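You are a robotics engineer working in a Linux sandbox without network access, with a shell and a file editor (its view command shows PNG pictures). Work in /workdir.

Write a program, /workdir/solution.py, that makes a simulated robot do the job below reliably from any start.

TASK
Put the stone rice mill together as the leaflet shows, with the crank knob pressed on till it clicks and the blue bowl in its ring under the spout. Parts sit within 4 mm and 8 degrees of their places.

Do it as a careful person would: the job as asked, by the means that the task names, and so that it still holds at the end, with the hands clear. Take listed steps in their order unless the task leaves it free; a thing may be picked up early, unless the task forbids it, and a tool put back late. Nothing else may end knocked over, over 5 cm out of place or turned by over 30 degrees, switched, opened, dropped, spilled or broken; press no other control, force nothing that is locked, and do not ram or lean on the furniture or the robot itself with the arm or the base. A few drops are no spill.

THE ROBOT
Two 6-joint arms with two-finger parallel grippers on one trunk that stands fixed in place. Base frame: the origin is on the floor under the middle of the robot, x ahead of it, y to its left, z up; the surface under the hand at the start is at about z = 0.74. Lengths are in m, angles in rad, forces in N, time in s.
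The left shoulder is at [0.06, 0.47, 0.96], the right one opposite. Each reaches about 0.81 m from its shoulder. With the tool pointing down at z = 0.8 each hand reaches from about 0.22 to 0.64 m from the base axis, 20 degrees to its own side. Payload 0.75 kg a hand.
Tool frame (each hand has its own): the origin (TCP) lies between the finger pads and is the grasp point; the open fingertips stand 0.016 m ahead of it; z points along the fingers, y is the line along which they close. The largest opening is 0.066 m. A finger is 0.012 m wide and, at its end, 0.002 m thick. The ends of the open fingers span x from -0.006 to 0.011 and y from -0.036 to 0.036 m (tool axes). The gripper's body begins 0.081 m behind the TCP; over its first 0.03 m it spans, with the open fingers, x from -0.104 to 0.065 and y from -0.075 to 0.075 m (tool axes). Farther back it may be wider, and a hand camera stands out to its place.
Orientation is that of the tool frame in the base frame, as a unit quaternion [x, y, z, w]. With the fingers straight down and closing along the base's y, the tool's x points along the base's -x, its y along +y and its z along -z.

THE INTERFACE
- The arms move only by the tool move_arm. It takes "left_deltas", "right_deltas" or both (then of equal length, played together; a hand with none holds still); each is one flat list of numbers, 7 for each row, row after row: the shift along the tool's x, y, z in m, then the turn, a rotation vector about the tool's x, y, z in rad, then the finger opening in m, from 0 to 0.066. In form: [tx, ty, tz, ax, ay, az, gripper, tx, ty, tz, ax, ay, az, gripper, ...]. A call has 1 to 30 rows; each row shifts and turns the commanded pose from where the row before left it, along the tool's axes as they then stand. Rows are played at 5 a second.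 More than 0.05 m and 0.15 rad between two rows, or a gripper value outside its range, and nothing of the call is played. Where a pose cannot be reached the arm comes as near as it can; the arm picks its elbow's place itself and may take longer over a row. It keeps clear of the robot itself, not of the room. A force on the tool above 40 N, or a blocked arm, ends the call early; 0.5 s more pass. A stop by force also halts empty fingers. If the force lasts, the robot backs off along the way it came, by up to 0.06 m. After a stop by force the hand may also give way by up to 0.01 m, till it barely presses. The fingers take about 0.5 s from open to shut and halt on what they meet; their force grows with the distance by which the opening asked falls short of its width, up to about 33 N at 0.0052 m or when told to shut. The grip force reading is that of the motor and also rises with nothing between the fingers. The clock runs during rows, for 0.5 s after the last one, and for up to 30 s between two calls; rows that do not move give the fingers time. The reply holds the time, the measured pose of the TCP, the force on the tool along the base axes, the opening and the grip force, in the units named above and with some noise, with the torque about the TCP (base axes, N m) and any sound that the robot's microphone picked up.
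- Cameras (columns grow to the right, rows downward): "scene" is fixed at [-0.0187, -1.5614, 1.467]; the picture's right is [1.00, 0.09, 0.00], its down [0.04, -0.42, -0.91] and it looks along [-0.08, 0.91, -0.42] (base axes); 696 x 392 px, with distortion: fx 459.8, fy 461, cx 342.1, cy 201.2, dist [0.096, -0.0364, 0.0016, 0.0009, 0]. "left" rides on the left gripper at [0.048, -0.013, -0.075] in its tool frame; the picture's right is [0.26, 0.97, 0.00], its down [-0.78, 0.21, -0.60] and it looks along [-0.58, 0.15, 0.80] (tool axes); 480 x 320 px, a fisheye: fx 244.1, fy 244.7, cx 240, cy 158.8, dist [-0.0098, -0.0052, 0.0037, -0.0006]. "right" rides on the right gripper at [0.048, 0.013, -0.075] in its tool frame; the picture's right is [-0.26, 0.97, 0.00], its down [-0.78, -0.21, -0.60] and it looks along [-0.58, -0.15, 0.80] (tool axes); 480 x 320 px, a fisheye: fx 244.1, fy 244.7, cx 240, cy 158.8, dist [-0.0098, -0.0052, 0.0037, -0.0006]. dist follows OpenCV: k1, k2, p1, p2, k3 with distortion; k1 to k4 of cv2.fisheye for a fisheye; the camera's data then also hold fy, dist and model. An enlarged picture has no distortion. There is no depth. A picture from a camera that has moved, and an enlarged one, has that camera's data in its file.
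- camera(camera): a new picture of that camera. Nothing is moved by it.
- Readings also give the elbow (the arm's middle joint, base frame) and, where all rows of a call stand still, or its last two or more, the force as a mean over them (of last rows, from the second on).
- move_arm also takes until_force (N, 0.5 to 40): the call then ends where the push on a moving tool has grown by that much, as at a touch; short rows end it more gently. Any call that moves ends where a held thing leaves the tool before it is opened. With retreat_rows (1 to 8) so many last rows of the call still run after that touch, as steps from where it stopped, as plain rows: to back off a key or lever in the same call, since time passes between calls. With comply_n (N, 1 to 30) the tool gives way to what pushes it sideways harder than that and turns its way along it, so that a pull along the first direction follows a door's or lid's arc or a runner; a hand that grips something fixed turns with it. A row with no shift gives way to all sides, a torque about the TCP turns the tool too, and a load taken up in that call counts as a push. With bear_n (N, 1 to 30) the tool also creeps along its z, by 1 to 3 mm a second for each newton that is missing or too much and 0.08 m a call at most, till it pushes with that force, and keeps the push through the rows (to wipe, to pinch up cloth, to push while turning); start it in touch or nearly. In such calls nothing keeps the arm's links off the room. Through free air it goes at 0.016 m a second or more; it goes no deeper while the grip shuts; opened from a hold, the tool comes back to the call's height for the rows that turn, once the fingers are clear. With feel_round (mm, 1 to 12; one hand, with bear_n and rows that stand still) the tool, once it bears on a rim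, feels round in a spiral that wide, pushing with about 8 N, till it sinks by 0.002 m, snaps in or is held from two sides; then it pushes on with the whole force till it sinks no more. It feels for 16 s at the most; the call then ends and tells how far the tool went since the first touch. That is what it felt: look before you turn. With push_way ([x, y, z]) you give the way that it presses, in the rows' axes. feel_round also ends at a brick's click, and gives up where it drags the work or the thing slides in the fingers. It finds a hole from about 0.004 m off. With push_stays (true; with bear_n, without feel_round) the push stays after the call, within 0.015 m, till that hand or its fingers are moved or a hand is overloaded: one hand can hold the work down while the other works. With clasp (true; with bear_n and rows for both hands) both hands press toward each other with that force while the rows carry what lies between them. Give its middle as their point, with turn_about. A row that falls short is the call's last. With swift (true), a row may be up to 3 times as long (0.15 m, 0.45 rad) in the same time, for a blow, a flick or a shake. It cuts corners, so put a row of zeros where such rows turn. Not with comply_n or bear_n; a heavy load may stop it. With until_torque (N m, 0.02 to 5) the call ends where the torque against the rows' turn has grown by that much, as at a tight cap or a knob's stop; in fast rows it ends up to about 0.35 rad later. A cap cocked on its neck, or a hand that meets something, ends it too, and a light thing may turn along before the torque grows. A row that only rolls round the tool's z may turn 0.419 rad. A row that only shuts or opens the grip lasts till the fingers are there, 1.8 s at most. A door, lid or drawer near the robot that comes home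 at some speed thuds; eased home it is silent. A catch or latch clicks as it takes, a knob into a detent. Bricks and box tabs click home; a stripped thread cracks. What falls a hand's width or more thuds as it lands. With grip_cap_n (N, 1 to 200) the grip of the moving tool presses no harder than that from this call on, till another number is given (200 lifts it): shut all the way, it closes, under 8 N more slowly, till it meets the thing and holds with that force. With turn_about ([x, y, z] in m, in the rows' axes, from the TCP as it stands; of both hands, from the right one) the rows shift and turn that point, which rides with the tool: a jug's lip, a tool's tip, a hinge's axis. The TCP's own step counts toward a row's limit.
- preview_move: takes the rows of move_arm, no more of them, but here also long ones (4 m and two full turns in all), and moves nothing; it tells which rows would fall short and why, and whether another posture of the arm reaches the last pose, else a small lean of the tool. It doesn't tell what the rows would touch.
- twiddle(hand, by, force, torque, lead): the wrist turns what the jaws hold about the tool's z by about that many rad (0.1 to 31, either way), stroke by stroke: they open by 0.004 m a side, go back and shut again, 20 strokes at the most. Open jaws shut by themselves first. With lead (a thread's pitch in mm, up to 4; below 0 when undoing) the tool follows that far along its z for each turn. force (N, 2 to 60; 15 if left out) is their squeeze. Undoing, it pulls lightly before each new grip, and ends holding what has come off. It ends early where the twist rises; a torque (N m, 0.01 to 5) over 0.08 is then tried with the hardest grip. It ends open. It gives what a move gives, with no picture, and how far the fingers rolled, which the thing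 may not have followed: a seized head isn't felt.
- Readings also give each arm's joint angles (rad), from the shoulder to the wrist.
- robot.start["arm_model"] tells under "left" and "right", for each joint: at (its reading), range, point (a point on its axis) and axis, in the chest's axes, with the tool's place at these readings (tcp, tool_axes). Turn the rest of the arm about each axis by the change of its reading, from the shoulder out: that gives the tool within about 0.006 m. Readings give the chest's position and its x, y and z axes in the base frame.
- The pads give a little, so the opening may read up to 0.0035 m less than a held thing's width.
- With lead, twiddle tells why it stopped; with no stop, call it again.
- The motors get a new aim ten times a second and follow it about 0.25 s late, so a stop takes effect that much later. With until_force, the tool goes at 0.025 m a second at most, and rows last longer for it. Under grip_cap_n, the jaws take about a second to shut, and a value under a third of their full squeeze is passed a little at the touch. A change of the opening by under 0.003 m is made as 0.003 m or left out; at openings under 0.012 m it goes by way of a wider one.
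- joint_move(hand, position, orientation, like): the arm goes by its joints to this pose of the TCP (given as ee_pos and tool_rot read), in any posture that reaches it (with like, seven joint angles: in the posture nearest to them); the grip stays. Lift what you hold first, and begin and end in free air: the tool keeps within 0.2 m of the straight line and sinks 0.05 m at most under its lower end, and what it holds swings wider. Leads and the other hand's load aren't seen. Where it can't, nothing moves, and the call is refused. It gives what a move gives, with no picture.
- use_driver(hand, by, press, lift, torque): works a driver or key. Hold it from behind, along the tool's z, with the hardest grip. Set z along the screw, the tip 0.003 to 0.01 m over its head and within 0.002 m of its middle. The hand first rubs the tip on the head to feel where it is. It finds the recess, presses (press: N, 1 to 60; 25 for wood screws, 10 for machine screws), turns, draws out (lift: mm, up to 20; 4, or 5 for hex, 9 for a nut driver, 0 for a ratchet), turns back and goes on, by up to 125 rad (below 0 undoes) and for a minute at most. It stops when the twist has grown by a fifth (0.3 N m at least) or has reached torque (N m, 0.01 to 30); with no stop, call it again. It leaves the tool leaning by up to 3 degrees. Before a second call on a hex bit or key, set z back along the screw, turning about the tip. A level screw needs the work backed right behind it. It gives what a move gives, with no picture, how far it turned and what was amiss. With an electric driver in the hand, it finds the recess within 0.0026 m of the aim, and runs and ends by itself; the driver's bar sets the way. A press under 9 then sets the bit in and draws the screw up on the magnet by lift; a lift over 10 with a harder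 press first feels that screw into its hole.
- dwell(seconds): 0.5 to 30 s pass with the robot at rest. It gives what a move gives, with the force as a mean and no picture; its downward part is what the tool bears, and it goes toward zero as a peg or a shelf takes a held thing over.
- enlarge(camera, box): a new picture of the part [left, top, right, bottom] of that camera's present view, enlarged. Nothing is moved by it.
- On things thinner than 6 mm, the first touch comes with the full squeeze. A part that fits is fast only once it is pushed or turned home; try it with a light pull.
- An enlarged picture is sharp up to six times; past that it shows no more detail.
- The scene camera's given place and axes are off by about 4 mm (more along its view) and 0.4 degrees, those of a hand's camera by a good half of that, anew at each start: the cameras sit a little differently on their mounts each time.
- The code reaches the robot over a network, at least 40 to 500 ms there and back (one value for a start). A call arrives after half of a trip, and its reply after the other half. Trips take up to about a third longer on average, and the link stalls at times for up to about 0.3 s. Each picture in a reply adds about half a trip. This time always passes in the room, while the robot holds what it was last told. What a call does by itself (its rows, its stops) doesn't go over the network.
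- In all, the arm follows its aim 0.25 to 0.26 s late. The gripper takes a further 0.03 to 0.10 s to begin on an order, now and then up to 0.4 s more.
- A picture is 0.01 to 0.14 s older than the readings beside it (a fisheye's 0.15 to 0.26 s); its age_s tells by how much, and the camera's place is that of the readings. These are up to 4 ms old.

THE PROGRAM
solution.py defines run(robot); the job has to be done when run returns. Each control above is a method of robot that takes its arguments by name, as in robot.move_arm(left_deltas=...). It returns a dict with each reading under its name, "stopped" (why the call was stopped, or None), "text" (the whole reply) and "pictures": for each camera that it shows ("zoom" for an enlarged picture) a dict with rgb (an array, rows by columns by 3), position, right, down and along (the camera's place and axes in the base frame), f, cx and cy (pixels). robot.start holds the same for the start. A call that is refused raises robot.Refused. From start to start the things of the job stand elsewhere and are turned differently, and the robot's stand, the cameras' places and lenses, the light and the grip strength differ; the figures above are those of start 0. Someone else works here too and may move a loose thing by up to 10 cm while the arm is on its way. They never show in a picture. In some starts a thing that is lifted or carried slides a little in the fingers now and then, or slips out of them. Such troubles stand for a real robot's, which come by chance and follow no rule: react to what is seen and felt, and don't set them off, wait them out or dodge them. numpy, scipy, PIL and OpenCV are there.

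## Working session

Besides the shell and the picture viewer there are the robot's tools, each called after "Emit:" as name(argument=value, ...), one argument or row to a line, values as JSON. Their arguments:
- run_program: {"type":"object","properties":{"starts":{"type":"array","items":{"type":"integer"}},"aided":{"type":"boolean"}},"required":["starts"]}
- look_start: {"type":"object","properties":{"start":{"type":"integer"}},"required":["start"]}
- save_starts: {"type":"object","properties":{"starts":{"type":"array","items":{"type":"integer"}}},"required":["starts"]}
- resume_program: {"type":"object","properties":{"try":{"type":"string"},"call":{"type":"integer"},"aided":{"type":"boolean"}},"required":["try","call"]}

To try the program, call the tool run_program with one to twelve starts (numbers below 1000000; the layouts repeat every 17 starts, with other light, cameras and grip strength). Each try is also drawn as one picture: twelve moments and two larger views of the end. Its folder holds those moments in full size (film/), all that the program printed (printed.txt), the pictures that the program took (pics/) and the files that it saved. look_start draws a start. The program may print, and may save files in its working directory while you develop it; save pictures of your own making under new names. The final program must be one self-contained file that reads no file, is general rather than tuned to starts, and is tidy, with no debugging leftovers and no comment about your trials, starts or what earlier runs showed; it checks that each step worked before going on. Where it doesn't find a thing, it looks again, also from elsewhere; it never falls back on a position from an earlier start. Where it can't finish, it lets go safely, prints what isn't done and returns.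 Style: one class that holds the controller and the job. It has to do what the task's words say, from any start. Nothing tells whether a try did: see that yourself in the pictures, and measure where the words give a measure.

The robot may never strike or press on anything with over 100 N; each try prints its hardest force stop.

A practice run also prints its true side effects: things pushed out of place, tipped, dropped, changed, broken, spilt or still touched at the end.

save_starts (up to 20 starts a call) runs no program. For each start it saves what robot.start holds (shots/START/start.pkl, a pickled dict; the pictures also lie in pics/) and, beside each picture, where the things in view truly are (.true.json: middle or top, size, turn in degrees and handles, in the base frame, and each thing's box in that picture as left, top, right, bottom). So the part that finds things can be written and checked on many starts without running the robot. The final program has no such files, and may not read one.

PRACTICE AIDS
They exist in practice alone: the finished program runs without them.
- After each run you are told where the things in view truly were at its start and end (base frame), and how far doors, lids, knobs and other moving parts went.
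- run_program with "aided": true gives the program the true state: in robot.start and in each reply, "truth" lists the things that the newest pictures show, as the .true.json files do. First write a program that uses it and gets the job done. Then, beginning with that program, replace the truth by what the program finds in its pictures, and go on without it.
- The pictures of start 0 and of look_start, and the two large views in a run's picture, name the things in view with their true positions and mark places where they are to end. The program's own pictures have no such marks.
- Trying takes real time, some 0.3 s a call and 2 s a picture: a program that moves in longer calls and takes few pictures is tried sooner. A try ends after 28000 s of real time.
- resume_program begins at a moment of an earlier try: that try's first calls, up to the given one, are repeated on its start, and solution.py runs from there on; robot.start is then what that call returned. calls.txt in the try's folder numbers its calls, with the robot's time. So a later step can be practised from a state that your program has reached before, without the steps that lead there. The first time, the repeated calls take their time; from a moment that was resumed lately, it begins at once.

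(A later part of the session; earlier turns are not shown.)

```bash
cd /workdir; sed -n 1,430p src/f_job.py
```

```text
# ----------------------------------------------------------------- the job

SURE, PLAUSIBLE, FAINT = 0.48, 0.25, 0.14  # scores of a part that has been sighted
SAG = 5 * MM  # how far a hand hangs below its aim
BENT_ELBOW = 0.68  # with a straighter elbow the joints' friction reads as a large force on the tool
SHOULDER_DRAG = 0.06  # how much more a rising shoulder trails its aim, in rad for each metre of reach


class MillAssembler:
    """Controls both arms and does the job. A step that does not work out raises RuntimeError."""

    def __init__(self, robot):
        self.robot = robot
        self.readings = dict(robot.start)
        self.lens = {hand: robot.start['pictures'][hand] for hand in HANDS}
        self.mount, self.bias = {}, dict.fromkeys(HANDS, 0.0)
        for hand in HANDS:  # the cameras' places are the reference; the tools' readings lie a little off it
            read, camera = self.read_pose(hand), self.told_pose(self.lens[hand])
            self.mount[hand] = shift(MOUNT[hand]) @ turn(rotation_vector(inverse(read) @ camera))
            self.bias[hand] = apply(read, MOUNT[hand]) - origin(camera)
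        self.aim = {hand: self.read_pose(hand) for hand in HANDS}
        self.opening = dict.fromkeys(HANDS, WIDE_OPEN)
        self.load = dict.fromkeys(HANDS, 0.0)  # upward force that each hand is to bring up
        self.lead = dict.fromkeys(HANDS, 0.0)  # how far the joints' aims lie ahead for that
        self.errors = {hand: np.zeros(12) for hand in HANDS}  # six of the joints, six of the camera's mount
        self.white = {hand: np.ones(3) for hand in HANDS}
        self.table = Record(shape=[block((150, 1000), (-1000, 1000), (-40, 0))], pose=shift(0.74 * Z))
        self.mill = Record(shape=MILL, pose=None, round=False, seated=True)
        self.board = Record(shape=BOARD, pose=None)
        self.leaflet = Record(shape=LEAFLET, pose=None)
        self.parts = {part.name: part for part in leaflet_parts()}
        self.held = {hand: None for hand in HANDS}
        self.clicked = False

    # ---- readings

    def read_pose(self, hand):
        rotation = Rotation.from_quat(self.readings[hand + '_tool_rot']).as_rotvec()
        return shift(np.array(self.readings[hand + '_ee_pos']) - self.bias[hand]) @ turn(rotation)

    @staticmethod
    def told_pose(picture):
        axes = Rotation.from_matrix(np.c_[picture['right'], picture['down'], picture['along']])
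        return shift(picture['position']) @ turn(axes.as_rotvec())

    def corrected(self, hand, T):
        """The true tool pose for one as read."""
        return forward(hand, joints(hand, T) + self.errors[hand][:6])

    def tool(self, hand):
        return self.corrected(hand, self.read_pose(hand))

    def camera_on(self, hand, tool):
        return tool @ self.mount[hand] @ twist(self.errors[hand][6:], np.zeros(3))

    def width(self, hand):
        return self.readings[hand + '_gripper_width']

    # ---- moving

    def play(self, hand, poses, boost=0.0):
        """Sends the hand through the true poses, one row each; the boost raises the shoulder's aim."""
        q = joints(hand, np.array(poses))
        leads = self.load[hand] * jacobian(hand, q)[..., 5] / STIFFNESS
        leads[:, 1] -= boost
        aims, self.lead[hand] = forward(hand, q + leads - self.errors[hand][:6]), leads[-1]
        for first in range(0, len(aims), 30):
            rows = []
            for aim in aims[first:first + 30]:
                step = inverse(self.aim[hand]) @ aim
                motion = np.r_[origin(step), rotation_vector(step)]
                motion = (motion / max(1, norm(motion[:3]) / 0.049, norm(motion[3:]) / 0.148)).round(6)
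                self.aim[hand] = self.aim[hand] @ shift(motion[:3]) @ turn(motion[3:])
                rows += [*motion.tolist(), self.opening[hand]]
            self.readings.update(self.robot.move_arm(**{hand + '_deltas': rows}))
            self.clicked |= bool(re.search(r'heard.*(click|snap)', self.readings['text'], re.IGNORECASE))
            if self.readings['stopped']:
                self.aim[hand], self.lead[hand] = self.read_pose(hand), 0.0
                raise RuntimeError(f"the {hand} arm was stopped: {self.readings['stopped']}")
            if norm(origin(self.aim[hand]) - origin(self.read_pose(hand))) > 0.12:
                self.pin_aim(hand, shift(2 * SAG * Z) @ self.read_pose(hand))
                raise RuntimeError(f'the {hand} arm fell short of its way')

    def pin_aim(self, hand, aim):
        """Gives the robot the hand's aim outright, so that it is again the one that is reckoned with here."""
        try:
            self.readings.update(self.robot.joint_move(
                hand=hand, position=origin(aim).tolist(), like=self.readings[hand + '_joint angles'],
                orientation=Rotation.from_matrix(aim[:3, :3]).as_quat().tolist()))
            self.aim[hand], self.lead[hand] = aim, 0.0
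        except self.robot.Refused:
            pass

    def aimed(self, hand):
        return forward(hand, joints(hand, self.aim[hand]) + self.errors[hand][:6] - self.lead[hand])

    def follow(self, hand, path, speed):
        """Goes along a dense path at up to speed metres a row, easing in and out."""
        path = np.concatenate([[self.aimed(hand)], path])
        steps = inverse(path[:-1]) @ path[1:]
        effort = np.maximum(norm(origin(steps)) / speed, norm(rotation_vector(steps)) / min(4 * speed, 0.12))
        marks = np.r_[0, np.cumsum(effort + 1e-9)]
        count = int(marks[-1] + 1.5) + 1
        pace = np.minimum(np.minimum(np.arange(1, count + 1), np.arange(count, 0, -1)) / 2.5, 1)
        places = np.interp(np.cumsum(pace) / pace.sum() * marks[-1], marks, np.arange(len(path)))
        index = np.minimum(places.astype(int), len(steps) - 1)
        shares = (places - index)[:, None]
        poses = path[index] @ shift(shares * origin(steps[index])) @ turn(shares * rotation_vector(steps[index]))
        q = joints(hand, np.r_[path[:1], poses])
        rising = (np.diff(q[:, 1]) < 0) * (not self.load[hand])
        boost = rising * SHOULDER_DRAG * norm((origin(arm_frames(hand, q[1:])[1]) - SHOULDER[hand])[:, :2])
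        self.play(hand, [*poses, path[-1]], (np.r_[0, boost] + np.r_[boost, boost[-1]]) / 2)

    def things(self, *without):
        """Everything on the table whose place is known."""
        bodies = [self.table, Record(shape=STAND, pose=np.eye(4)), self.mill, self.board, self.leaflet, *self.parts.values()]
        skipped = [*without, *self.held.values()]
        return [body for body in bodies if body.pose is not None and not any(body is s for s in skipped)]

    def obstacles(self, hand):
        return self.things() + arm_bodies(other(hand), self.tool(other(hand)), self.width(other(hand)))

    def try_travel(self, hand, goal):
        """Takes the hand to the pose along a clear way; tells whether there was one."""
        part, opening = self.held[hand], max(self.width(hand), self.opening[hand])
        path = route(hand, self.tool(hand), goal, opening, self.obstacles(hand), part)
        if path is not None:
            self.follow(hand, shift(SAG * Z) @ path, 0.04 if not part else 0.008 if part.weight else 0.03)
        return path is not None

    def travel(self, hand, goal):
        if not self.try_travel(hand, goal):
            raise RuntimeError(f'the {hand} arm has no clear way')

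    def foot(self, hand):
        """The point that the hand is steered by, in the tool's frame: the held part's foot, or the tool's origin."""
        return origin(self.held[hand].in_hand) if self.held[hand] else np.zeros(3)

    def miss(self, hand, goal):
        """The motion about the foot that is left until the tool is at the goal."""
        return gap(self.tool(hand) @ shift(self.foot(hand)), goal @ shift(self.foot(hand)))

    def steer(self, hand, goal, advance, gain=0.7, way=-Z):
        """One small step along the way that also makes up for the error across it; gives the distance left.

        Near the goal the wrist takes over the corrections from the shoulder, whose friction swallows small ones.
        """
        part, error = self.held[hand], self.miss(hand, goal)
        left = error[3:] @ way
        error[3:] -= left * way
        rates = jacobian(hand, joints(hand, self.tool(hand)), self.foot(hand)).T
        ahead = np.linalg.solve(rates, np.r_[0, 0, 0, advance * way])
        bearable = np.array([0.5 * DEG, 0.5 * DEG, (5 if part and part.round else 1) * DEG, 0.1 * MM, 0.1 * MM, 0.1 * MM])
        easy = np.array([0.03, 0.004 + max(left, 0), 0.03, 0.05, 0.05, 0.05]) if way[2] else np.ones(6)
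        least = [-1, -ahead[1] if part and part.weight else -1, -1, -1, -1, -1]
        step = lsq_linear(np.r_[rates / bearable[:, None], np.diag(1 / easy)], np.r_[gain * error / bearable, np.zeros(6)],
                          (least, 1), 'bvls').x
        self.play(hand, [forward(hand, joints(hand, self.aimed(hand)) + ahead + step)])
        return self.miss(hand, goal)[3:] @ way

    def lag(self, hand):
        return origin(self.aimed(hand)) - origin(self.tool(hand)) - SAG * Z

    def approach(self, hand, goal, way=-Z):
        """Comes to the pose in ever shorter steps, which keeps the joints sliding and the hand on its line."""
        left = self.miss(hand, goal)[3:] @ way
        while left > 0.7 * MM:
            left = self.steer(hand, goal, np.clip((left - 5 * MM) / 2, 1.5 * MM, 9 * MM), way=way)
            if self.lag(hand) @ way > 30 * MM:
                raise RuntimeError(f'the {hand} hand met something on its way')

    def press(self, hand, goal, push, gain=0.0):
        """Goes on down until the tool has fallen behind its aim by the push; gives its height over the goal."""
        left, behind = -self.miss(hand, goal)[5], 0.0
        while behind < push and left > -6 * MM:
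            step = np.clip(left / 6, 2 * MM, 4 * MM)
            before, left = left, self.steer(hand, goal, step, gain)
            behind = max(0.0, behind + 0.8 * step - (before - left))
        return left

    def wiggle(self, hand, radius):
        """Circles the aim sideways, which frees a part that sticks."""
        angles = np.arange(1, 17) * np.pi / 3
        radii = radius * np.minimum(np.minimum(np.arange(1, 17), np.arange(15, -1, -1)) / 4, 1)
        self.play(hand, shift(np.c_[radii * np.cos(angles), radii * np.sin(angles), 0 * radii]) @ self.aimed(hand))

    def bear_down(self, hand, slip):
        """Presses down, harder and harder, until a click is heard or the hand slips down that far.

        The hand is kept from drifting sideways, which would cock the part.
        """
        aim, start = self.aimed(hand), origin(self.tool(hand))
        try:
            for force in np.minimum(np.arange(2, 24), 18):
                drift = origin(self.tool(hand)) - start
                if self.clicked or drift[2] < -slip:
                    break
                aim, self.load[hand] = shift(drift * [-1, -1, 0]) @ aim, -force
                self.play(hand, [aim])
        except RuntimeError as trouble:
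            print(f'While pressing: {trouble}.')
            aim = self.aimed(hand)
        self.load[hand] = 0.0
        self.play(hand, [shift((origin(self.tool(hand)) - origin(aim)) * [1, 1, 0]) @ aim] * 2)

    def rise(self, hand, height):
        """Goes up by at least the height, or as far as the mill leaves room over the held part."""
        start, part = self.aimed(hand), self.held[hand]
        if part:
            points = apply(self.tool(hand) @ part.in_hand, part.skin)
            top = points[points[:, 2] > points[:, 2].max() - 5 * MM]
            height = min(height, hit(self.mill, top, Z + 0 * top).min() - 4 * SAG)
        top = self.tool(hand)[2, 3] + height
        if part and part.weight:
            path = straight(start, raised(hand, start, top + 3 * SAG))
            return self.follow(hand, hoisted(hand, np.r_[[start], path]), 0.006)
        self.follow(hand, straight(start, raised(hand, start, top + 2 * SAG)), 0.012)
        start, short = self.aimed(hand), top - self.tool(hand)[2, 3]
        if short > SAG:
            self.follow(hand, straight(start, raised(hand, start, start[2, 3] + short)), 0.012)

    def set_fingers(self, hand, opening):
        self.opening[hand] = opening
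        self.play(hand, [self.aimed(hand)])

    def park(self, hand):
        """Draws the arm back to its own side."""
        side = np.sign(SHOULDER[hand][1])
        goal = shift([0.31, 0.42 * side, 1.08]) @ spin(Z, -0.2 * side) @ spin(Y, np.pi)
        if norm(origin(self.tool(hand)) - origin(goal)) > 0.03:
            self.travel(hand, goal)
            self.pin_aim(hand, self.aim[hand])
        self.clear_view(hand)

    def clear_view(self, hand):
        """Opens empty fingers, which are otherwise in the camera's way."""
        if self.opening[hand] < WIDE_OPEN and not self.held[hand]:
            self.set_fingers(hand, WIDE_OPEN)

    # ---- looking

    def look(self, hand, point, size):
        """An enlarged picture around the point, about size metres across there."""
        lens = self.lens[hand]
        local = apply(inverse(self.camera_on(hand, self.tool(hand))), point)
        middle = np.array([lens['cx'], lens['cy']]) + lens['f'] * angle_between(local, Z) * unit(local[:2])
        half = np.clip(lens['f'] * np.arctan(size / 2 / norm(local)), 36, 155)
        middle = np.clip(middle, half, np.array(lens['rgb'].shape[1::-1]) - half)
        box = np.r_[middle - half, middle + half].round().astype(int).tolist()
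        picture = self.robot.enlarge(camera=hand, box=box)['pictures']['zoom']
        read = self.told_pose(picture) @ inverse(self.mount[hand])
        tool = self.corrected(hand, read)
        fingers = Record(shape=finger(1, self.width(hand)) + finger(-1, self.width(hand)), pose=tool)
        return Record(hand=hand, read=read, tool=tool, pose=self.camera_on(hand, tool), directions={}, colours=None,
                      focal=np.array([picture['f'], picture.get('fy', picture['f'])]),
                      centre=np.array([picture['cx'], picture['cy']]), white=self.white[hand],
                      image=cv2.GaussianBlur(picture['rgb'].astype(np.float32) + 12, (0, 0), 0.7),
                      blockers=[fingers, *arm_bodies(other(hand), self.tool(other(hand)), self.width(other(hand)))])

    def go_to_see(self, hand, target, options):
        """Moves to the first viewpoint that is within reach and clear; tells whether there was one."""
        poses = viewpoints(hand, target, np.array(options, float) * [1, DEG, DEG, DEG])
        poses = poses[(strain(hand, poses) < 2) & (joints(hand, poses)[:, 2] > BENT_ELBOW)]
        poses = poses[clearance(hand, poses, WIDE_OPEN, self.obstacles(hand)) > 0.025]
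        eyes = origin(self.camera_on(hand, poses))
        screens = arm_bodies(other(hand), self.tool(other(hand)), self.width(other(hand)))
        poses = poses[np.min([hit(body, eyes, target - eyes) for body in screens], axis=0) > 0.9]
        arrived = any(self.try_travel(hand, T) for T in poses[:3])
        if arrived:
            self.clear_view(hand)
        return arrived

    # ---- calibrating

    def find_mill(self, hand):
        """Looks for the mill base all over the table, from one place after another."""
        height = self.table.pose[2, 3] + 12 * MM
        for y, bearing in ((0.05, 0), (-0.15, 15), (0.25, -15), (-0.3, -15), (0.4, 15)):
            target = np.array([0.52, y, 0.86])
            if self.go_to_see(hand, target, [(d, bearing, e, 0) for e in (55, 45, 35, 25) for d in (0.38, 0.44, 0.5)]):
                mill = spot_mill(self.look(hand, target, 0.7), height)
                if mill:
                    self.mill.pose = shift([*origin(mill.pose)[:2], height]) @ spin(Z, heading(mill.pose[:3, 0]))
                    return
        raise RuntimeError('the mill base was not found')

    def calibrate(self):
        """Learns the errors of the joints and camera mounts from views of the mill base."""
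        sightings, self.errors = [], {hand: np.zeros(12) for hand in HANDS}
        self.park('right')
        self.find_mill('left')
        for hand in HANDS:
            self.park(other(hand))
            stations = [(0, 50, 0), (35, 40, 35), (30, 65, -35), (-10, 30, -40), (-35, 45, 30), (-30, 65, -30),
                        (0, 28, 0), (0, 68, 40), (15, 50, 0), (-15, 55, 10), (20, 32, -15), (-20, 35, 15)]
            count = 0
            for i, (bearing, elevation, roll) in enumerate(stations):
                target = apply(self.mill.pose, [0.02, 0, 0.1])
                options = [(d, bearing * k, elevation * k + 35 * (1 - k), roll)
                           for k in (1, 0.75, 0.5, 0.25) for d in (0.26, 0.3, 0.34, 0.38, 0.42, 0.46)[2 * (i % 2):]]
                if count < 8 and self.go_to_see(hand, target, options):
                    view = self.look(hand, target, 0.36)
                    mill = sight_mill(view, self.mill.pose, 0.04 if count > 1 else 0.16)
                    if mill:
                        sightings.append((view, inverse(view.pose) @ mill.pose))
                        self.solve_errors(sightings)
                        count += 1
            if count < 5:
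                raise RuntimeError(f'the {hand} arm could not be calibrated')
            self.white[hand] = np.median([bed_colour(*s) for s in sightings if s[0].hand == hand], axis=0)
        self.table.pose = shift((self.mill.pose[2, 3] - 12 * MM) * Z)

    def solve_errors(self, sightings):
        """Sets the arms' errors and the mill's place to what explains the sightings best."""
        expected = np.r_[[3 * DEG] * 6, [0.3 * DEG] * 3, 2 * MM, 2 * MM, 4 * MM]
        height = self.table.pose[2, 3] + 12 * MM
        by_hand = {hand: [(view.read, seen) for view, seen in sightings if view.hand == hand] for hand in HANDS}

        def misfit(x):
            self.errors = {'left': x[:12], 'right': x[12:24]}
            self.mill.pose = shift(x[24:27]) @ spin(Z, x[27])
            terms = [x[:12] / expected, x[12:24] / expected, [(x[26] - height) / (2 * MM)]]
            for hand, pairs in by_hand.items():
                if pairs:
                    read, seen = np.swapaxes(pairs, 0, 1)
                    error = inverse(self.mill.pose) @ self.camera_on(hand, self.corrected(hand, read)) @ seen
                    terms += [rotation_vector(error).ravel() / (0.25 * DEG),
                              (apply(error, 0.1 * Z) - 0.1 * Z).ravel() / (0.6 * MM)]
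            return np.concatenate(terms)

        guess = np.r_[self.errors['left'], self.errors['right'], origin(self.mill.pose), heading(self.mill.pose[:3, 0])]
        misfit(least_squares(misfit, guess, loss='soft_l1', x_scale=0.01, max_nfev=25).x)

    # ---- finding

    def visit(self, hand, target):
        """Takes a hand's camera to where it has a wide view of the target."""
        self.park(other(hand))
        return self.go_to_see(hand, target, [(d, 0, e, 0) for e in (65, 55, 45, 35) for d in (0.36, 0.42)])

    def find_board(self):
        """Finds the board from views of both its ends; the leaflet stands behind it."""
        views = []
        for hand in HANDS[::-1]:
            for x, y in ((0.58, 0.36), (0.38, 0.33)):
                target = np.array([x, self.mill.pose[1, 3] + y * np.sign(SHOULDER[hand][1]), self.mill.pose[2, 3]])
                if self.visit(hand, target):
                    views.append(self.look(hand, target, 0.55))
        self.board.pose = self.leaflet.pose = spot_board(views, self.mill).pose

    def levels(self):
        """Heights of the top faces on which a part may rest."""
        return self.mill.pose[2, 3] + np.array([-12, 0, 11, 98, 112, 150]) * MM

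    def scan(self, hand, target, size):
        """Looks around the target for the parts that are not well known, and closely at each likely spot."""
        if all(part.score > SURE for part in self.parts.values()):
            return
        wide, height = self.look(hand, target, size), self.mill.pose[2, 3]
        for part in sorted(self.parts.values(), key=lambda part: -part.radius):
            if part.score > SURE:
                continue
            known = [body for body in self.parts.values() if body.score > SURE] + [self.mill]
            points = [on_level(wide, pixel, height + 0.015) for pixel in colour_spots(wide, part, known, height)]
            points = [p for p in points if (abs(apply(inverse(self.board.pose), p)[:2] - [0, 0.04]) < [0.56, 0.28]).all()]
            for point in points[:3]:
                view = self.look(hand, point, 3 * part.radius + 0.03)
                rivals = [rival for rival in self.parts.values() if rival is part or rival.score <= SURE
                          and rival.colours == part.colours]
                best = max((identify(rival, view, point, self.things(*rivals), self.levels()) for rival in rivals),
                           key=lambda body: body.score)
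                if best.score > max(PLAUSIBLE, self.parts[best.name].score):
                    self.parts[best.name].pose, self.parts[best.name].score = best.pose, best.score
                if part.score > SURE:
                    break

    def survey(self):
        """Looks from one place after another until all loose parts are found."""
        stations = [(hand, x, y * np.sign(SHOULDER[hand][1]))
                    for places in (((-0.08, 0.28), (0.1, 0.3), (-0.12, 0.06)), ((-0.14, 0.42), (0.1, 0.46), (0.14, 0.1)),
                                   ((-0.2, 0.2), (0.0, 0.15), (-0.1, -0.15), (0.2, 0.3)))
                    for hand in HANDS for x, y in places]
        for number, (hand, x, y) in enumerate(stations):
            if all(part.score > (SURE if number < 12 else PLAUSIBLE) for part in self.parts.values()):
                break
            target = origin(self.board.pose) + [x, y, 0]
            if self.visit(hand, target):
                self.scan(hand, target, 0.5)
        for part in self.parts.values():
            if part.score <= PLAUSIBLE:
                raise RuntimeError(f'the {part.name} was not found')
            part.score = 1.0

    def refresh(self, hand, part):
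        """Takes a close look at a resting part; searches for it if it is no longer where it was."""
        point = middle_of(part)
        view = self.look(hand, point, 2.4 * part.radius + 0.04)
        body = settled(part, view, self.things(part), 10 * MM)
        if body.score < SURE:
            body = identify(part, view, point, self.things(part), self.levels())
        if body.score > PLAUSIBLE:
            part.pose = body.pose
        else:
            self.seek(part)

    def seek(self, part):
        """Searches for a part that is lost, first around its last known place."""
        point, parent, part.score = middle_of(part), self.parent(part), 0.0
        at_seat = parent.seated and norm(origin(part.pose) - apply(parent.pose, part.mouth)) < 0.04 + part.depth
        for hand in sorted(HANDS, key=lambda hand: norm(SHOULDER[hand] - point)):
            if part.score <= SURE and self.visit(hand, point):
                if at_seat:
                    self.confirm(part, [hand])
                self.scan(hand, point, 0.35)
        self.survey()

    def review(self):
        """Makes sure, from where the arms are parked, that the loose parts are still where they were."""
        for hand in HANDS:
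            self.park(hand)
        for part in self.parts.values():
            if part.pose is not None and not part.seated and not (part.score and self.seems_in_place(part)):
                self.seek(part)
        self.survey()

    def seems_in_place(self, part):
        """False if the nearer hand's camera has a good view of the part's place and does not see it there."""
        point, others, body = middle_of(part), self.things(part), changed(part)
```

```bash
cd /workdir; sed -n 431,850p src/f_job.py
```

```text
        hand = 'left' if point[1] > -0.03 else 'right'
        if self.faces(hand, point):
            view = self.look(hand, point, 3 * part.radius + 0.05)
            if share_in_view(part, view, others) > 0.7:
                settle(body, [view], others, 8 * MM)
        return body.score > FAINT

    def faces(self, hand, point):
        """Whether the point lies well within the view of the hand's camera."""
        local = apply(inverse(self.camera_on(hand, self.tool(hand))), point)
        return (abs(angle_between(local, Z) * unit(local[:2])) < [0.85, 0.55]).all()

    def sight_load(self, hand, views, *targets):
        """Fits the held part, which may have slid in the fingers, and the bodies that it is to meet."""
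        part, tool = self.held[hand], views[0].tool
        others = self.things(*(target.source for target in targets))
        trials = []
        for reach, swivel in ((0, 0), (4 * MM, 6 * DEG), (14 * MM, 22 * DEG), (4 * MM, 64 * DEG)):
            load, *rest = trial = [changed(part, pose=tool @ part.in_hand), *map(changed, targets)]
            if reach:
                slides = grid([0], span(swivel, 2 * DEG), [0], span(reach, 1.5 * MM), [0], span(reach, 1.5 * MM))
                search(load, views, tool @ twist(slides, np.zeros(3)) @ inverse(tool), [*others, *rest], 4.0)
            for _ in range(2):
                fit([(load, slack(np.array([1, 3, 1]) * DEG, np.array([2, 1, 2]) * MM, tool)),
                     *((target, target.slack) for target in rest)], views, others)
            trials.append((load.match - 0.02 * len(trials), trial))
            if load.match > (0.7 if reach else 0.75):
                break
        load, *rest = max(trials, key=lambda scored: scored[0])[1]
        part.pose, part.match, part.in_hand = load.pose, load.match, inverse(tool) @ load.pose
        return rest

    # ---- carrying

    def seat_pose(self, part, parent):
        """Where the part belongs, given its parent; the stone's bar points away from the spout."""
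        return shift(apply(parent.pose, part.mouth) - part.depth * Z) @ spin(Z, heading(-self.mill.pose[:3, 0]))

    def parent(self, part):
        return self.parts.get(part.parent, self.mill)

    def seat_places(self, part):
        """The part's seat; the stone may be set on at any turn, since it can be turned on its pivot."""
        seat, turns = self.seat_pose(part, self.parent(part)), spin(Z, np.arange(0, 360, 15 if part.round else 360) * DEG)
        places = []
        for yaw in [0.0] if part.round else np.arange(-180, 180, 5) * DEG:
            bar_end = apply(seat @ spin(Z, np.linspace(0, yaw)), 0.09 * X)  # it is hard to push where it is far away
            places.append(Record(poses=seat @ spin(Z, yaw) @ turns, seat=True, dragged=False, floor=0.0,
                                 costs=(yaw != 0) * (0.3 + 0.3 * abs(yaw) + 20 * max(bar_end[:, 0].max() - 0.55, 0)),
                                 lift=part.depth + (0.02 if part.weight else 0.03)))
        return places

    def plan(self, part):
        """The next leg of the part's way: straight to its seat or, if that is awkward, to a spot on the board."""
        bodies, places = self.things(part), [resting_place(part, part.pose), *self.seat_places(part)]
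        leg = plan_carry(part, places, bodies)
        if leg is None or leg.cost > 2.5 * CARRY_COST:
            places += free_places(part, self.board, bodies[2:]) + (drag_places(part, bodies) if part.weight else [])
            leg = plan_carry(part, places, bodies)
        if leg is None:
            part.score = 0.0  # it may have been seen wrongly
            raise RuntimeError(f'there is no way to carry the {part.name}')
        return leg

    def pick(self, part, hold):
        """Takes hold of the part; tells whether it was still where the hold expects it."""
        hand, part.pose = hold.hand, hold.pose
        self.park(other(hand))
        self.opening[hand] = hold.opening
        top = apply(part.pose, part.skin)[:, 2].max()
        self.travel(hand, raised(hand, hold.tool, max(top + 0.03, hold.tool[2, 3] + 0.04)))
        self.refresh(hand, part)
        if (norm(middle_of(part) - apply(hold.pose, part.shape[0].middle)) > 12 * MM
                or angle_between(part.pose[:3, 2], hold.pose[:3, 2]) > 12 * DEG):
            return False
        part.pose = min(part.pose @ part.likenesses, key=lambda pose: norm(gap(pose, hold.pose)[:3]))
        self.approach(hand, part.pose @ inverse(hold.pose) @ hold.tool)
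        self.set_fingers(hand, 0.0)
        planned = inverse(hold.tool) @ hold.pose
        off = inverse(self.tool(hand)) @ part.pose @ inverse(planned)
        slide = np.r_[rotation_vector(off), origin(off)] * [0, 1, 0, 1, 0, 1]  # the fingers take out the rest
        part.in_hand, self.held[hand] = twist(slide, np.zeros(3)) @ planned, part
        self.check_grip(hand)
        return True

    def check_grip(self, hand):
        part = self.held[hand]
        if not -5 * MM < self.width(hand) - part.grasps.width < 3 * MM:
            raise RuntimeError(f'the {part.name} is not rightly in the fingers')

    def load_view(self, hand, camera, points):
        """A picture, by either hand's camera, that shows the held part and the points."""
        part = self.held[hand]
        points = np.r_[apply(self.tool(hand) @ part.in_hand, part.skin), points]
        middle = (points.min(0) + points.max(0)) / 2
        return self.look(camera, middle, max(0.11, 2 * norm(points - middle).max() + 0.02))

    def aligned(self, hand, pose):
        """The tool pose that brings the held part to the pose; a round part's turn about its axis is left as it is."""
        part = self.held[hand]
        now = self.tool(hand) @ part.in_hand
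        if part.round:
            pose = shift(origin(pose)) @ turn_onto(now[:3, 2], pose[:3, 2]) @ shift(-origin(now)) @ now
        return pose @ inverse(part.in_hand)

    def release(self, hand, opening):
        """Eases the arm, lets go and draws the hand up and away."""
        part, tool = self.held[hand], self.tool(hand)
        if self.load[hand] or self.aimed(hand)[2, 3] < tool[2, 3]:
            self.load[hand] = 0.0
            self.play(hand, [shift(2 * MM * Z) @ tool] * 2)
        part.pose, self.held[hand] = tool @ part.in_hand, None
        self.set_fingers(hand, opening)
        self.rise(hand, apply(part.pose, part.skin)[:, 2].max() - tool[2, 3] + 0.03)

    def watch(self, hand, target, elevations=(25, 35)):
        """Sets the other hand's camera beside the target; gives the hands whose cameras now see it."""
        options = [(d, b, e, 0) for d in (0.24, 0.3, 0.37, 0.44, 0.52) for e in elevations for b in (0, 20, -20, 40, -40)]
        return [hand, other(hand)] if self.go_to_see(other(hand), target, options) else [hand]

    def set_down(self, hand, hold):
        """Stands or lays the held part on the board."""
        part = self.held[hand]
        self.travel(hand, shift(0.04 * Z) @ hold.pose @ inverse(part.in_hand))
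        cameras = self.watch(hand, origin(hold.pose) + 0.04 * Z)
        self.check_grip(hand)
        self.sight_load(hand, [self.load_view(hand, camera, np.zeros((0, 3))) for camera in cameras])
        goal = self.aligned(hand, hold.pose)
        self.approach(hand, shift(4 * MM * Z) @ goal)
        self.press(hand, goal, 3 * MM)
        self.release(hand, hold.opening)
        part.pose = shift((origin(part.pose) - origin(hold.pose)) * [1, 1, 0]) @ hold.pose

    def put_aside(self, hand):
        """Sets the held part down on a free spot of the board, from where it can be taken anew."""
        part, bodies = self.held[hand], self.things()
        part.pose = self.tool(hand) @ part.in_hand
        hold = min((best_hold(hand, part, place, inverse(part.in_hand), bodies)
                    for place in free_places(part, self.board, bodies[2:])), key=lambda hold: hold.cost, default=None)
        if hold is None or hold.cost == np.inf:
            raise RuntimeError(f'there is no free spot for the {part.name}')
        self.rise(hand, part.depth + 0.02)
        self.park(other(hand))
        self.set_down(hand, hold)

    def drag(self, hand, hold):
        """Slides the held part over the board, with half of its weight taken off."""
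        self.load[hand] = self.held[hand].weight / 2
        self.follow(hand, shift(SAG * Z) @ straight(self.tool(hand), hold.tool), 0.004)
        self.release(hand, hold.opening)

    # ---- fitting

    def sight_seat(self, hand, cameras, target, pose):
        """Looks at the held part and its target, the parent as last seen; gives the tool pose that seats the part."""
        part = self.held[hand]
        around = apply(target.pose, part.mouth) + grid([-1, 1], [-1, 1], [0]) * (0.045 if part.parent == 'mill' else 0.02)
        self.play(hand, [self.aimed(hand)] * 2)  # lets the arm come to rest
        self.check_grip(hand)
        seen, = self.sight_load(hand, [self.load_view(hand, camera, around) for camera in cameras], target)
        if part.match < 0.3 or seen.seen > 15 and seen.match < 0.35:
            raise RuntimeError(f'the {part.name} and its seat could not be lined up')
        target.pose = seen.pose
        return self.aligned(hand, shift(origin(self.seat_pose(part, target)) - origin(pose)) @ pose)

    def lower_in(self, hand, goal):
        """Lowers the held part into its seat by feel, and frees it where it sticks."""
        part = self.held[hand]
        self.approach(hand, shift((part.depth - 0.5 * MM) * Z) @ goal)
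        left, tries = self.press(hand, goal, 3 * MM, 0.6 * part.has_play), 0
        while left > 2 * MM and tries < 3:
            before, entered = left, left < part.depth - 3 * MM
            self.wiggle(hand, (2 + tries) * MM)
            left = self.press(hand, goal, (4 + tries if entered else 1.5) * MM, 0.6 * part.has_play)
            tries = 0 if left < before - 2 * MM else tries + 1

    def centre(self, hand, seated_tool):
        """Slides a part that has play in its seat to the middle of it."""
        for _ in range(4):
            goal = seated_tool()
            if norm(self.miss(hand, goal)[3:5]) < 1 * MM:
                return
            for _ in range(10):
                if norm(self.miss(hand, goal)[3:5]) > 0.5 * MM:
                    self.steer(hand, goal, 0.0, 0.5)

    def insert(self, hand, hold, lift):
        """Lines the held part up over its seat, lowers it in and lets go."""
        part = self.held[hand]
        parent = self.parent(part)
        above, lean = shift(lift * Z) @ hold.pose @ inverse(part.in_hand), (1.2 if parent.round else 0.3) * DEG
        aside = min(rotate(parent.pose, part.lead_ins), key=lambda aside: strain(hand, shift(aside) @ above) + 20 * norm(aside)
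                    + cramp(clearance(hand, shift(aside - 0.02 * Z) @ above, self.width(hand), self.things())))
        self.travel(hand, shift(aside + SAG * Z) @ above)
        cameras = self.watch(hand, origin(hold.pose) + part.depth * Z)
        target = changed(parent, source=parent, slack=slack([lean, lean, 1 * DEG], 1 * MM))
        seated_tool = partial(self.sight_seat, hand, cameras, target, hold.pose)
        goal = shift((part.depth + 14 * MM) * Z) @ seated_tool()
        self.approach(hand, shift(aside) @ goal)
        if aside.any():
            self.approach(hand, goal, -unit(aside))
        self.lower_in(hand, seated_tool())
        if part.has_play:
            self.centre(hand, seated_tool)
        miss = self.miss(hand, seated_tool())
        if -miss[5] > max(0.45 * part.depth, 2.5 * MM) or norm(miss[3:5]) > 5 * MM:
            raise RuntimeError(f'the {part.name} did not go in')
        if part.name == 'knob':
            self.clicked, pose = False, self.tool(hand) @ part.in_hand
            self.bear_down(hand, 3 * MM)
            part.in_hand = inverse(self.tool(hand)) @ pose  # the fingers may have slid down it
        self.release(hand, hold.opening)
        self.confirm(part, cameras)
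        if not part.seated:
            raise RuntimeError(f'the {part.name} did not stay in its seat')

    def confirm(self, part, cameras):
        """Looks for the part at its seat. It counts as lost if it is not there, and as seated if it is home."""
        parent, others = changed(self.parent(part)), self.things(part, self.parent(part))
        home = self.seat_pose(part, parent)
        home = home @ spin(Z, heading(rotate(inverse(home), part.pose[:3, 0])))
        body = changed(part, pose=home)
        views = [self.look(camera, apply(parent.pose, part.mouth), 3 * part.radius + 0.06) for camera in cameras]
        aside = span((6 if part.has_play else 3) * MM, 1 * MM)
        search(body, views, shift(grid(aside, aside, np.arange(-3 * MM, part.depth + 3 * MM, 1 * MM))), [parent, *others])
        fit([(body, slack(1 * DEG, 1 * MM)), (parent, slack(0.5 * DEG, 1 * MM))], views, others)
        off = origin(body.pose) - origin(self.seat_pose(part, parent))
        part.score = float(body.match > 0.45)
        part.seated = body.match > 0.45 and off[2] < 3.5 * MM and norm(off[:2]) < (2.5 if part.has_play else 4) * MM
        part.pose = body.pose if part.score and not part.seated else home

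    def press_knob(self):
        """Presses the knob with shut fingertips, unless it has clicked already."""
        knob = self.parts['knob']
        self.assemble(knob)
        if self.clicked:
            return
        for hand in HANDS:
            self.park(hand)
        hand, touch = best_poke(top_pokes(21 * MM * Z), 0.0, shift(np.outer([0.02, 0], Z)) @ knob.pose, self.things())
        self.opening[hand] = 0.0
        self.travel(hand, shift(0.04 * Z) @ knob.pose @ touch)
        body = changed(knob)
        views = [self.look(camera, middle_of(knob), 0.11) for camera in self.watch(hand, middle_of(knob))]
        for _ in range(2):
            fit([(body, slack(0, 2 * MM))], views, self.things(knob))
        if body.match < 0.45:
            knob.seated, knob.score = False, 0.0
            raise RuntimeError('the knob is no longer on the pin')
        self.approach(hand, shift(3 * MM * Z) @ body.pose @ touch)
        self.press(hand, body.pose @ touch, 3 * MM)
        self.bear_down(hand, 8 * MM)
        self.rise(hand, 0.03)
        if not self.clicked:
            raise RuntimeError('the knob did not click')

    # ---- turning the stone

    def sight_stone(self, hand, reach):
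        """Measures how the stone is turned on its pivot, with all that it carries; gives the turn that is left."""
        stone = self.parts['stone']
        view = self.look(hand, apply(stone.pose, [0.02, 0, 0.05]), 0.22)
        others, nudges = self.things(stone), twist(np.outer(span(7 * DEG, 1 * DEG), np.r_[Z, 0, 0, 0]), origin(stone.pose))
        body = max((changed(stone, pose=stone.pose @ spin(Z, yaw)) for yaw in span(reach, 12 * DEG)),
                   key=lambda body: search(body, [view], nudges, others, 3.0))
        fit([(body, slack([0, 0, 2 * DEG], 1 * MM))], [view], others)
        if body.match < 0.3:
            raise RuntimeError('the stone is not where it should be')
        self.note_turn(heading(rotate(inverse(stone.pose), body.pose[:3, 0])))
        return heading(rotate(inverse(stone.pose), -self.mill.pose[:3, 0]))

    def note_turn(self, angle):
        motion = twist(np.r_[angle * Z, 0, 0, 0], origin(self.parts['stone'].pose))
        for part in self.parts.values():
            if part.seated and part.name not in ('peg', 'bush', 'bowl'):
                part.pose = motion @ part.pose

    def push_bar(self, angle):
        """Turns the stone by about the angle with shut fingers at its bar, while the other hand watches."""
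        stone, sign = self.parts['stone'], np.sign(angle)
        start, done, aim = stone.pose, -sign * 12 * DEG, angle - sign * 3 * DEG
        hand, touch = best_poke(*bar_pokes(sign), start @ spin(Z, [done, angle / 2, angle]), self.things())
        self.park(other(hand))
        self.opening[hand] = 0.0
        self.travel(hand, shift(0.04 * Z) @ start @ spin(Z, done) @ touch)
        watched = len(self.watch(hand, apply(start, 0.05 * Z), (50, 35))) > 1
        self.approach(hand, start @ spin(Z, done) @ touch)
        for _ in range(12):
            while sign * (aim - done) > 0.3 * DEG:
                pose = start @ spin(Z, done)
                way = sign * unit(np.cross(Z, origin(pose @ touch) - origin(pose)))
                if self.lag(hand) @ way > 0.09:
                    break
                step = np.clip(abs(aim - done) / 2, 0.7 * DEG, 6 * DEG) * norm(origin(touch)[:2])
                height = np.clip(self.miss(hand, pose @ touch)[5], -7 * MM, 3 * MM)  # friction holds the fingers
                self.steer(hand, shift(-height * Z) @ pose @ touch, step, way=way)
                done = wrap(heading(apply(inverse(start), origin(self.tool(hand)))) - heading(origin(touch)))
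                if sign * done > 0:
                    self.note_turn(done - heading(rotate(inverse(start), stone.pose[:3, 0])))
            if watched:
                self.sight_stone(other(hand), 12 * DEG)
            left = sign * (angle - heading(rotate(inverse(start), stone.pose[:3, 0])))
            if not watched or left < 0.6 * DEG or sign * (aim - done) > 0.3 * DEG:
                break
            aim = done + sign * min(left if left < 2 * DEG else 0.7 * left, 12 * DEG)
        self.play(hand, [shift(SAG * Z) @ twist(np.r_[-sign * 8 * DEG * Z, 0, 0, 0], origin(start)) @ self.tool(hand)])
        self.rise(hand, 0.05)

    def turn_stone(self, tolerance):
        """Turns the stone until its bar points away from the spout."""
        hand = min(HANDS, key=lambda hand: norm(SHOULDER[hand] - origin(self.mill.pose)))
        for _ in range(9):
            self.visit(hand, apply(self.parts['stone'].pose, 0.04 * Z))
            left = self.sight_stone(hand, np.pi)
            if abs(left) < tolerance:
                return
            self.push_bar(np.clip(left, -50 * DEG, 50 * DEG))
        raise RuntimeError('the stone could not be turned to its place')

    # ---- the whole job

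    def still_holds(self, hand):
        """Whether the part is still in the fingers, by their opening and by sight."""
        part = self.held[hand]
        if self.width(hand) < part.grasps.width - 6 * MM:
            return False
        view = self.load_view(hand, hand, np.zeros((0, 3)))
        self.sight_load(hand, [view])
        return part.grasps.width > 6 * MM or rate(part, view, self.things()) > PLAUSIBLE

    def deliver(self, leg):
        """Takes the held part to the leg's end, trying again for as long as it stays in the fingers."""
        hand, part = leg.take.hand, self.held[leg.take.hand]
        self.load[hand] = part.weight
        for number in range(7 if part.weight else 4):
            try:
                self.rise(hand, (part.depth if number else 0.0) + (0.0 if part.weight else 0.03))
                self.check_grip(hand)
                return self.insert(hand, leg.leave, leg.place.lift) if leg.place.seat else self.set_down(hand, leg.leave)
            except RuntimeError as trouble:
                if not self.held[hand] or not self.still_holds(hand):
                    raise
                print(f'Trying again: {trouble}.')
        if not part.weight:
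            self.put_aside(hand)
        raise RuntimeError(f'the {part.name} could not be brought to its place')

    def assemble(self, part):
        """Brings the part to its seat, leg by leg."""
        for _ in range(7):
            if part.seated:
                return
            self.review()
            leg = self.plan(part)
            if self.pick(part, leg.take):
                if leg.place.dragged:
                    self.drag(leg.take.hand, leg.leave)
                else:
                    self.deliver(leg)
        raise RuntimeError(f'the {part.name} does not get to its seat')

    def let_go(self, hand):
        """Lowers what the hand holds onto whatever is below, opens the fingers and lifts the hand clear."""
        part = self.held[hand]
        if part and self.still_holds(hand):
            points = apply(self.tool(hand) @ part.in_hand, part.skin)
            drop = min(hit(body, points, -Z + 0 * points).min() for body in self.things())
            self.press(hand, shift(-min(drop, 0.3) * Z) @ self.tool(hand), 3 * MM)
        if part:
            self.release(hand, min(part.grasps.width + 0.02, WIDE_OPEN))
            part.score = 0.0
        elif clearance(hand, self.tool(hand), self.width(hand), self.things()) < 0.02:
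            self.load[hand] = 0.0
            self.rise(hand, 0.05)

    def clear_hands(self):
        """Leaves both hands empty and out of the way, as far as that can be done."""
        for step, hand in product((self.let_go, self.let_go, self.park, self.park), HANDS):
            try:
                step(hand)
            except (RuntimeError, self.robot.Refused) as trouble:
                print(f'While clearing the hands: {trouble}.')

    def persist(self, step):
        """Does the step; after a trouble it clears the hands and tries again. Tells whether it worked."""
        for _ in range(5):
            try:
                step()
                return True
            except (RuntimeError, self.robot.Refused) as trouble:
                print(f'Trouble: {trouble}.')
                self.clear_hands()
        return False

    def steps(self):
        """The job's steps in their order, each with what it achieves."""
        yield 'calibrating on the mill base', self.calibrate
        yield 'finding the board', self.find_board
        for part in self.parts.values():
            yield f'fitting the {part.name}', partial(self.assemble, part)
            if part.name == 'stone':
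                yield 'turning the stone to its place', partial(self.turn_stone, 1.3 * DEG)
            if part.name == 'knob':
                yield 'pressing the knob till it clicks', self.press_knob
                yield 'checking the turn of the stone', partial(self.turn_stone, 2 * DEG)

    def run(self):
        steps = list(self.steps())
        while steps and self.persist(steps[0][1]):
            steps.pop(0)
        self.clear_hands()
        print(f"Not done: {', '.join(name for name, _ in steps)}." if steps else 'The mill is put together.')


def run(robot):
    MillAssembler(robot).run()
```

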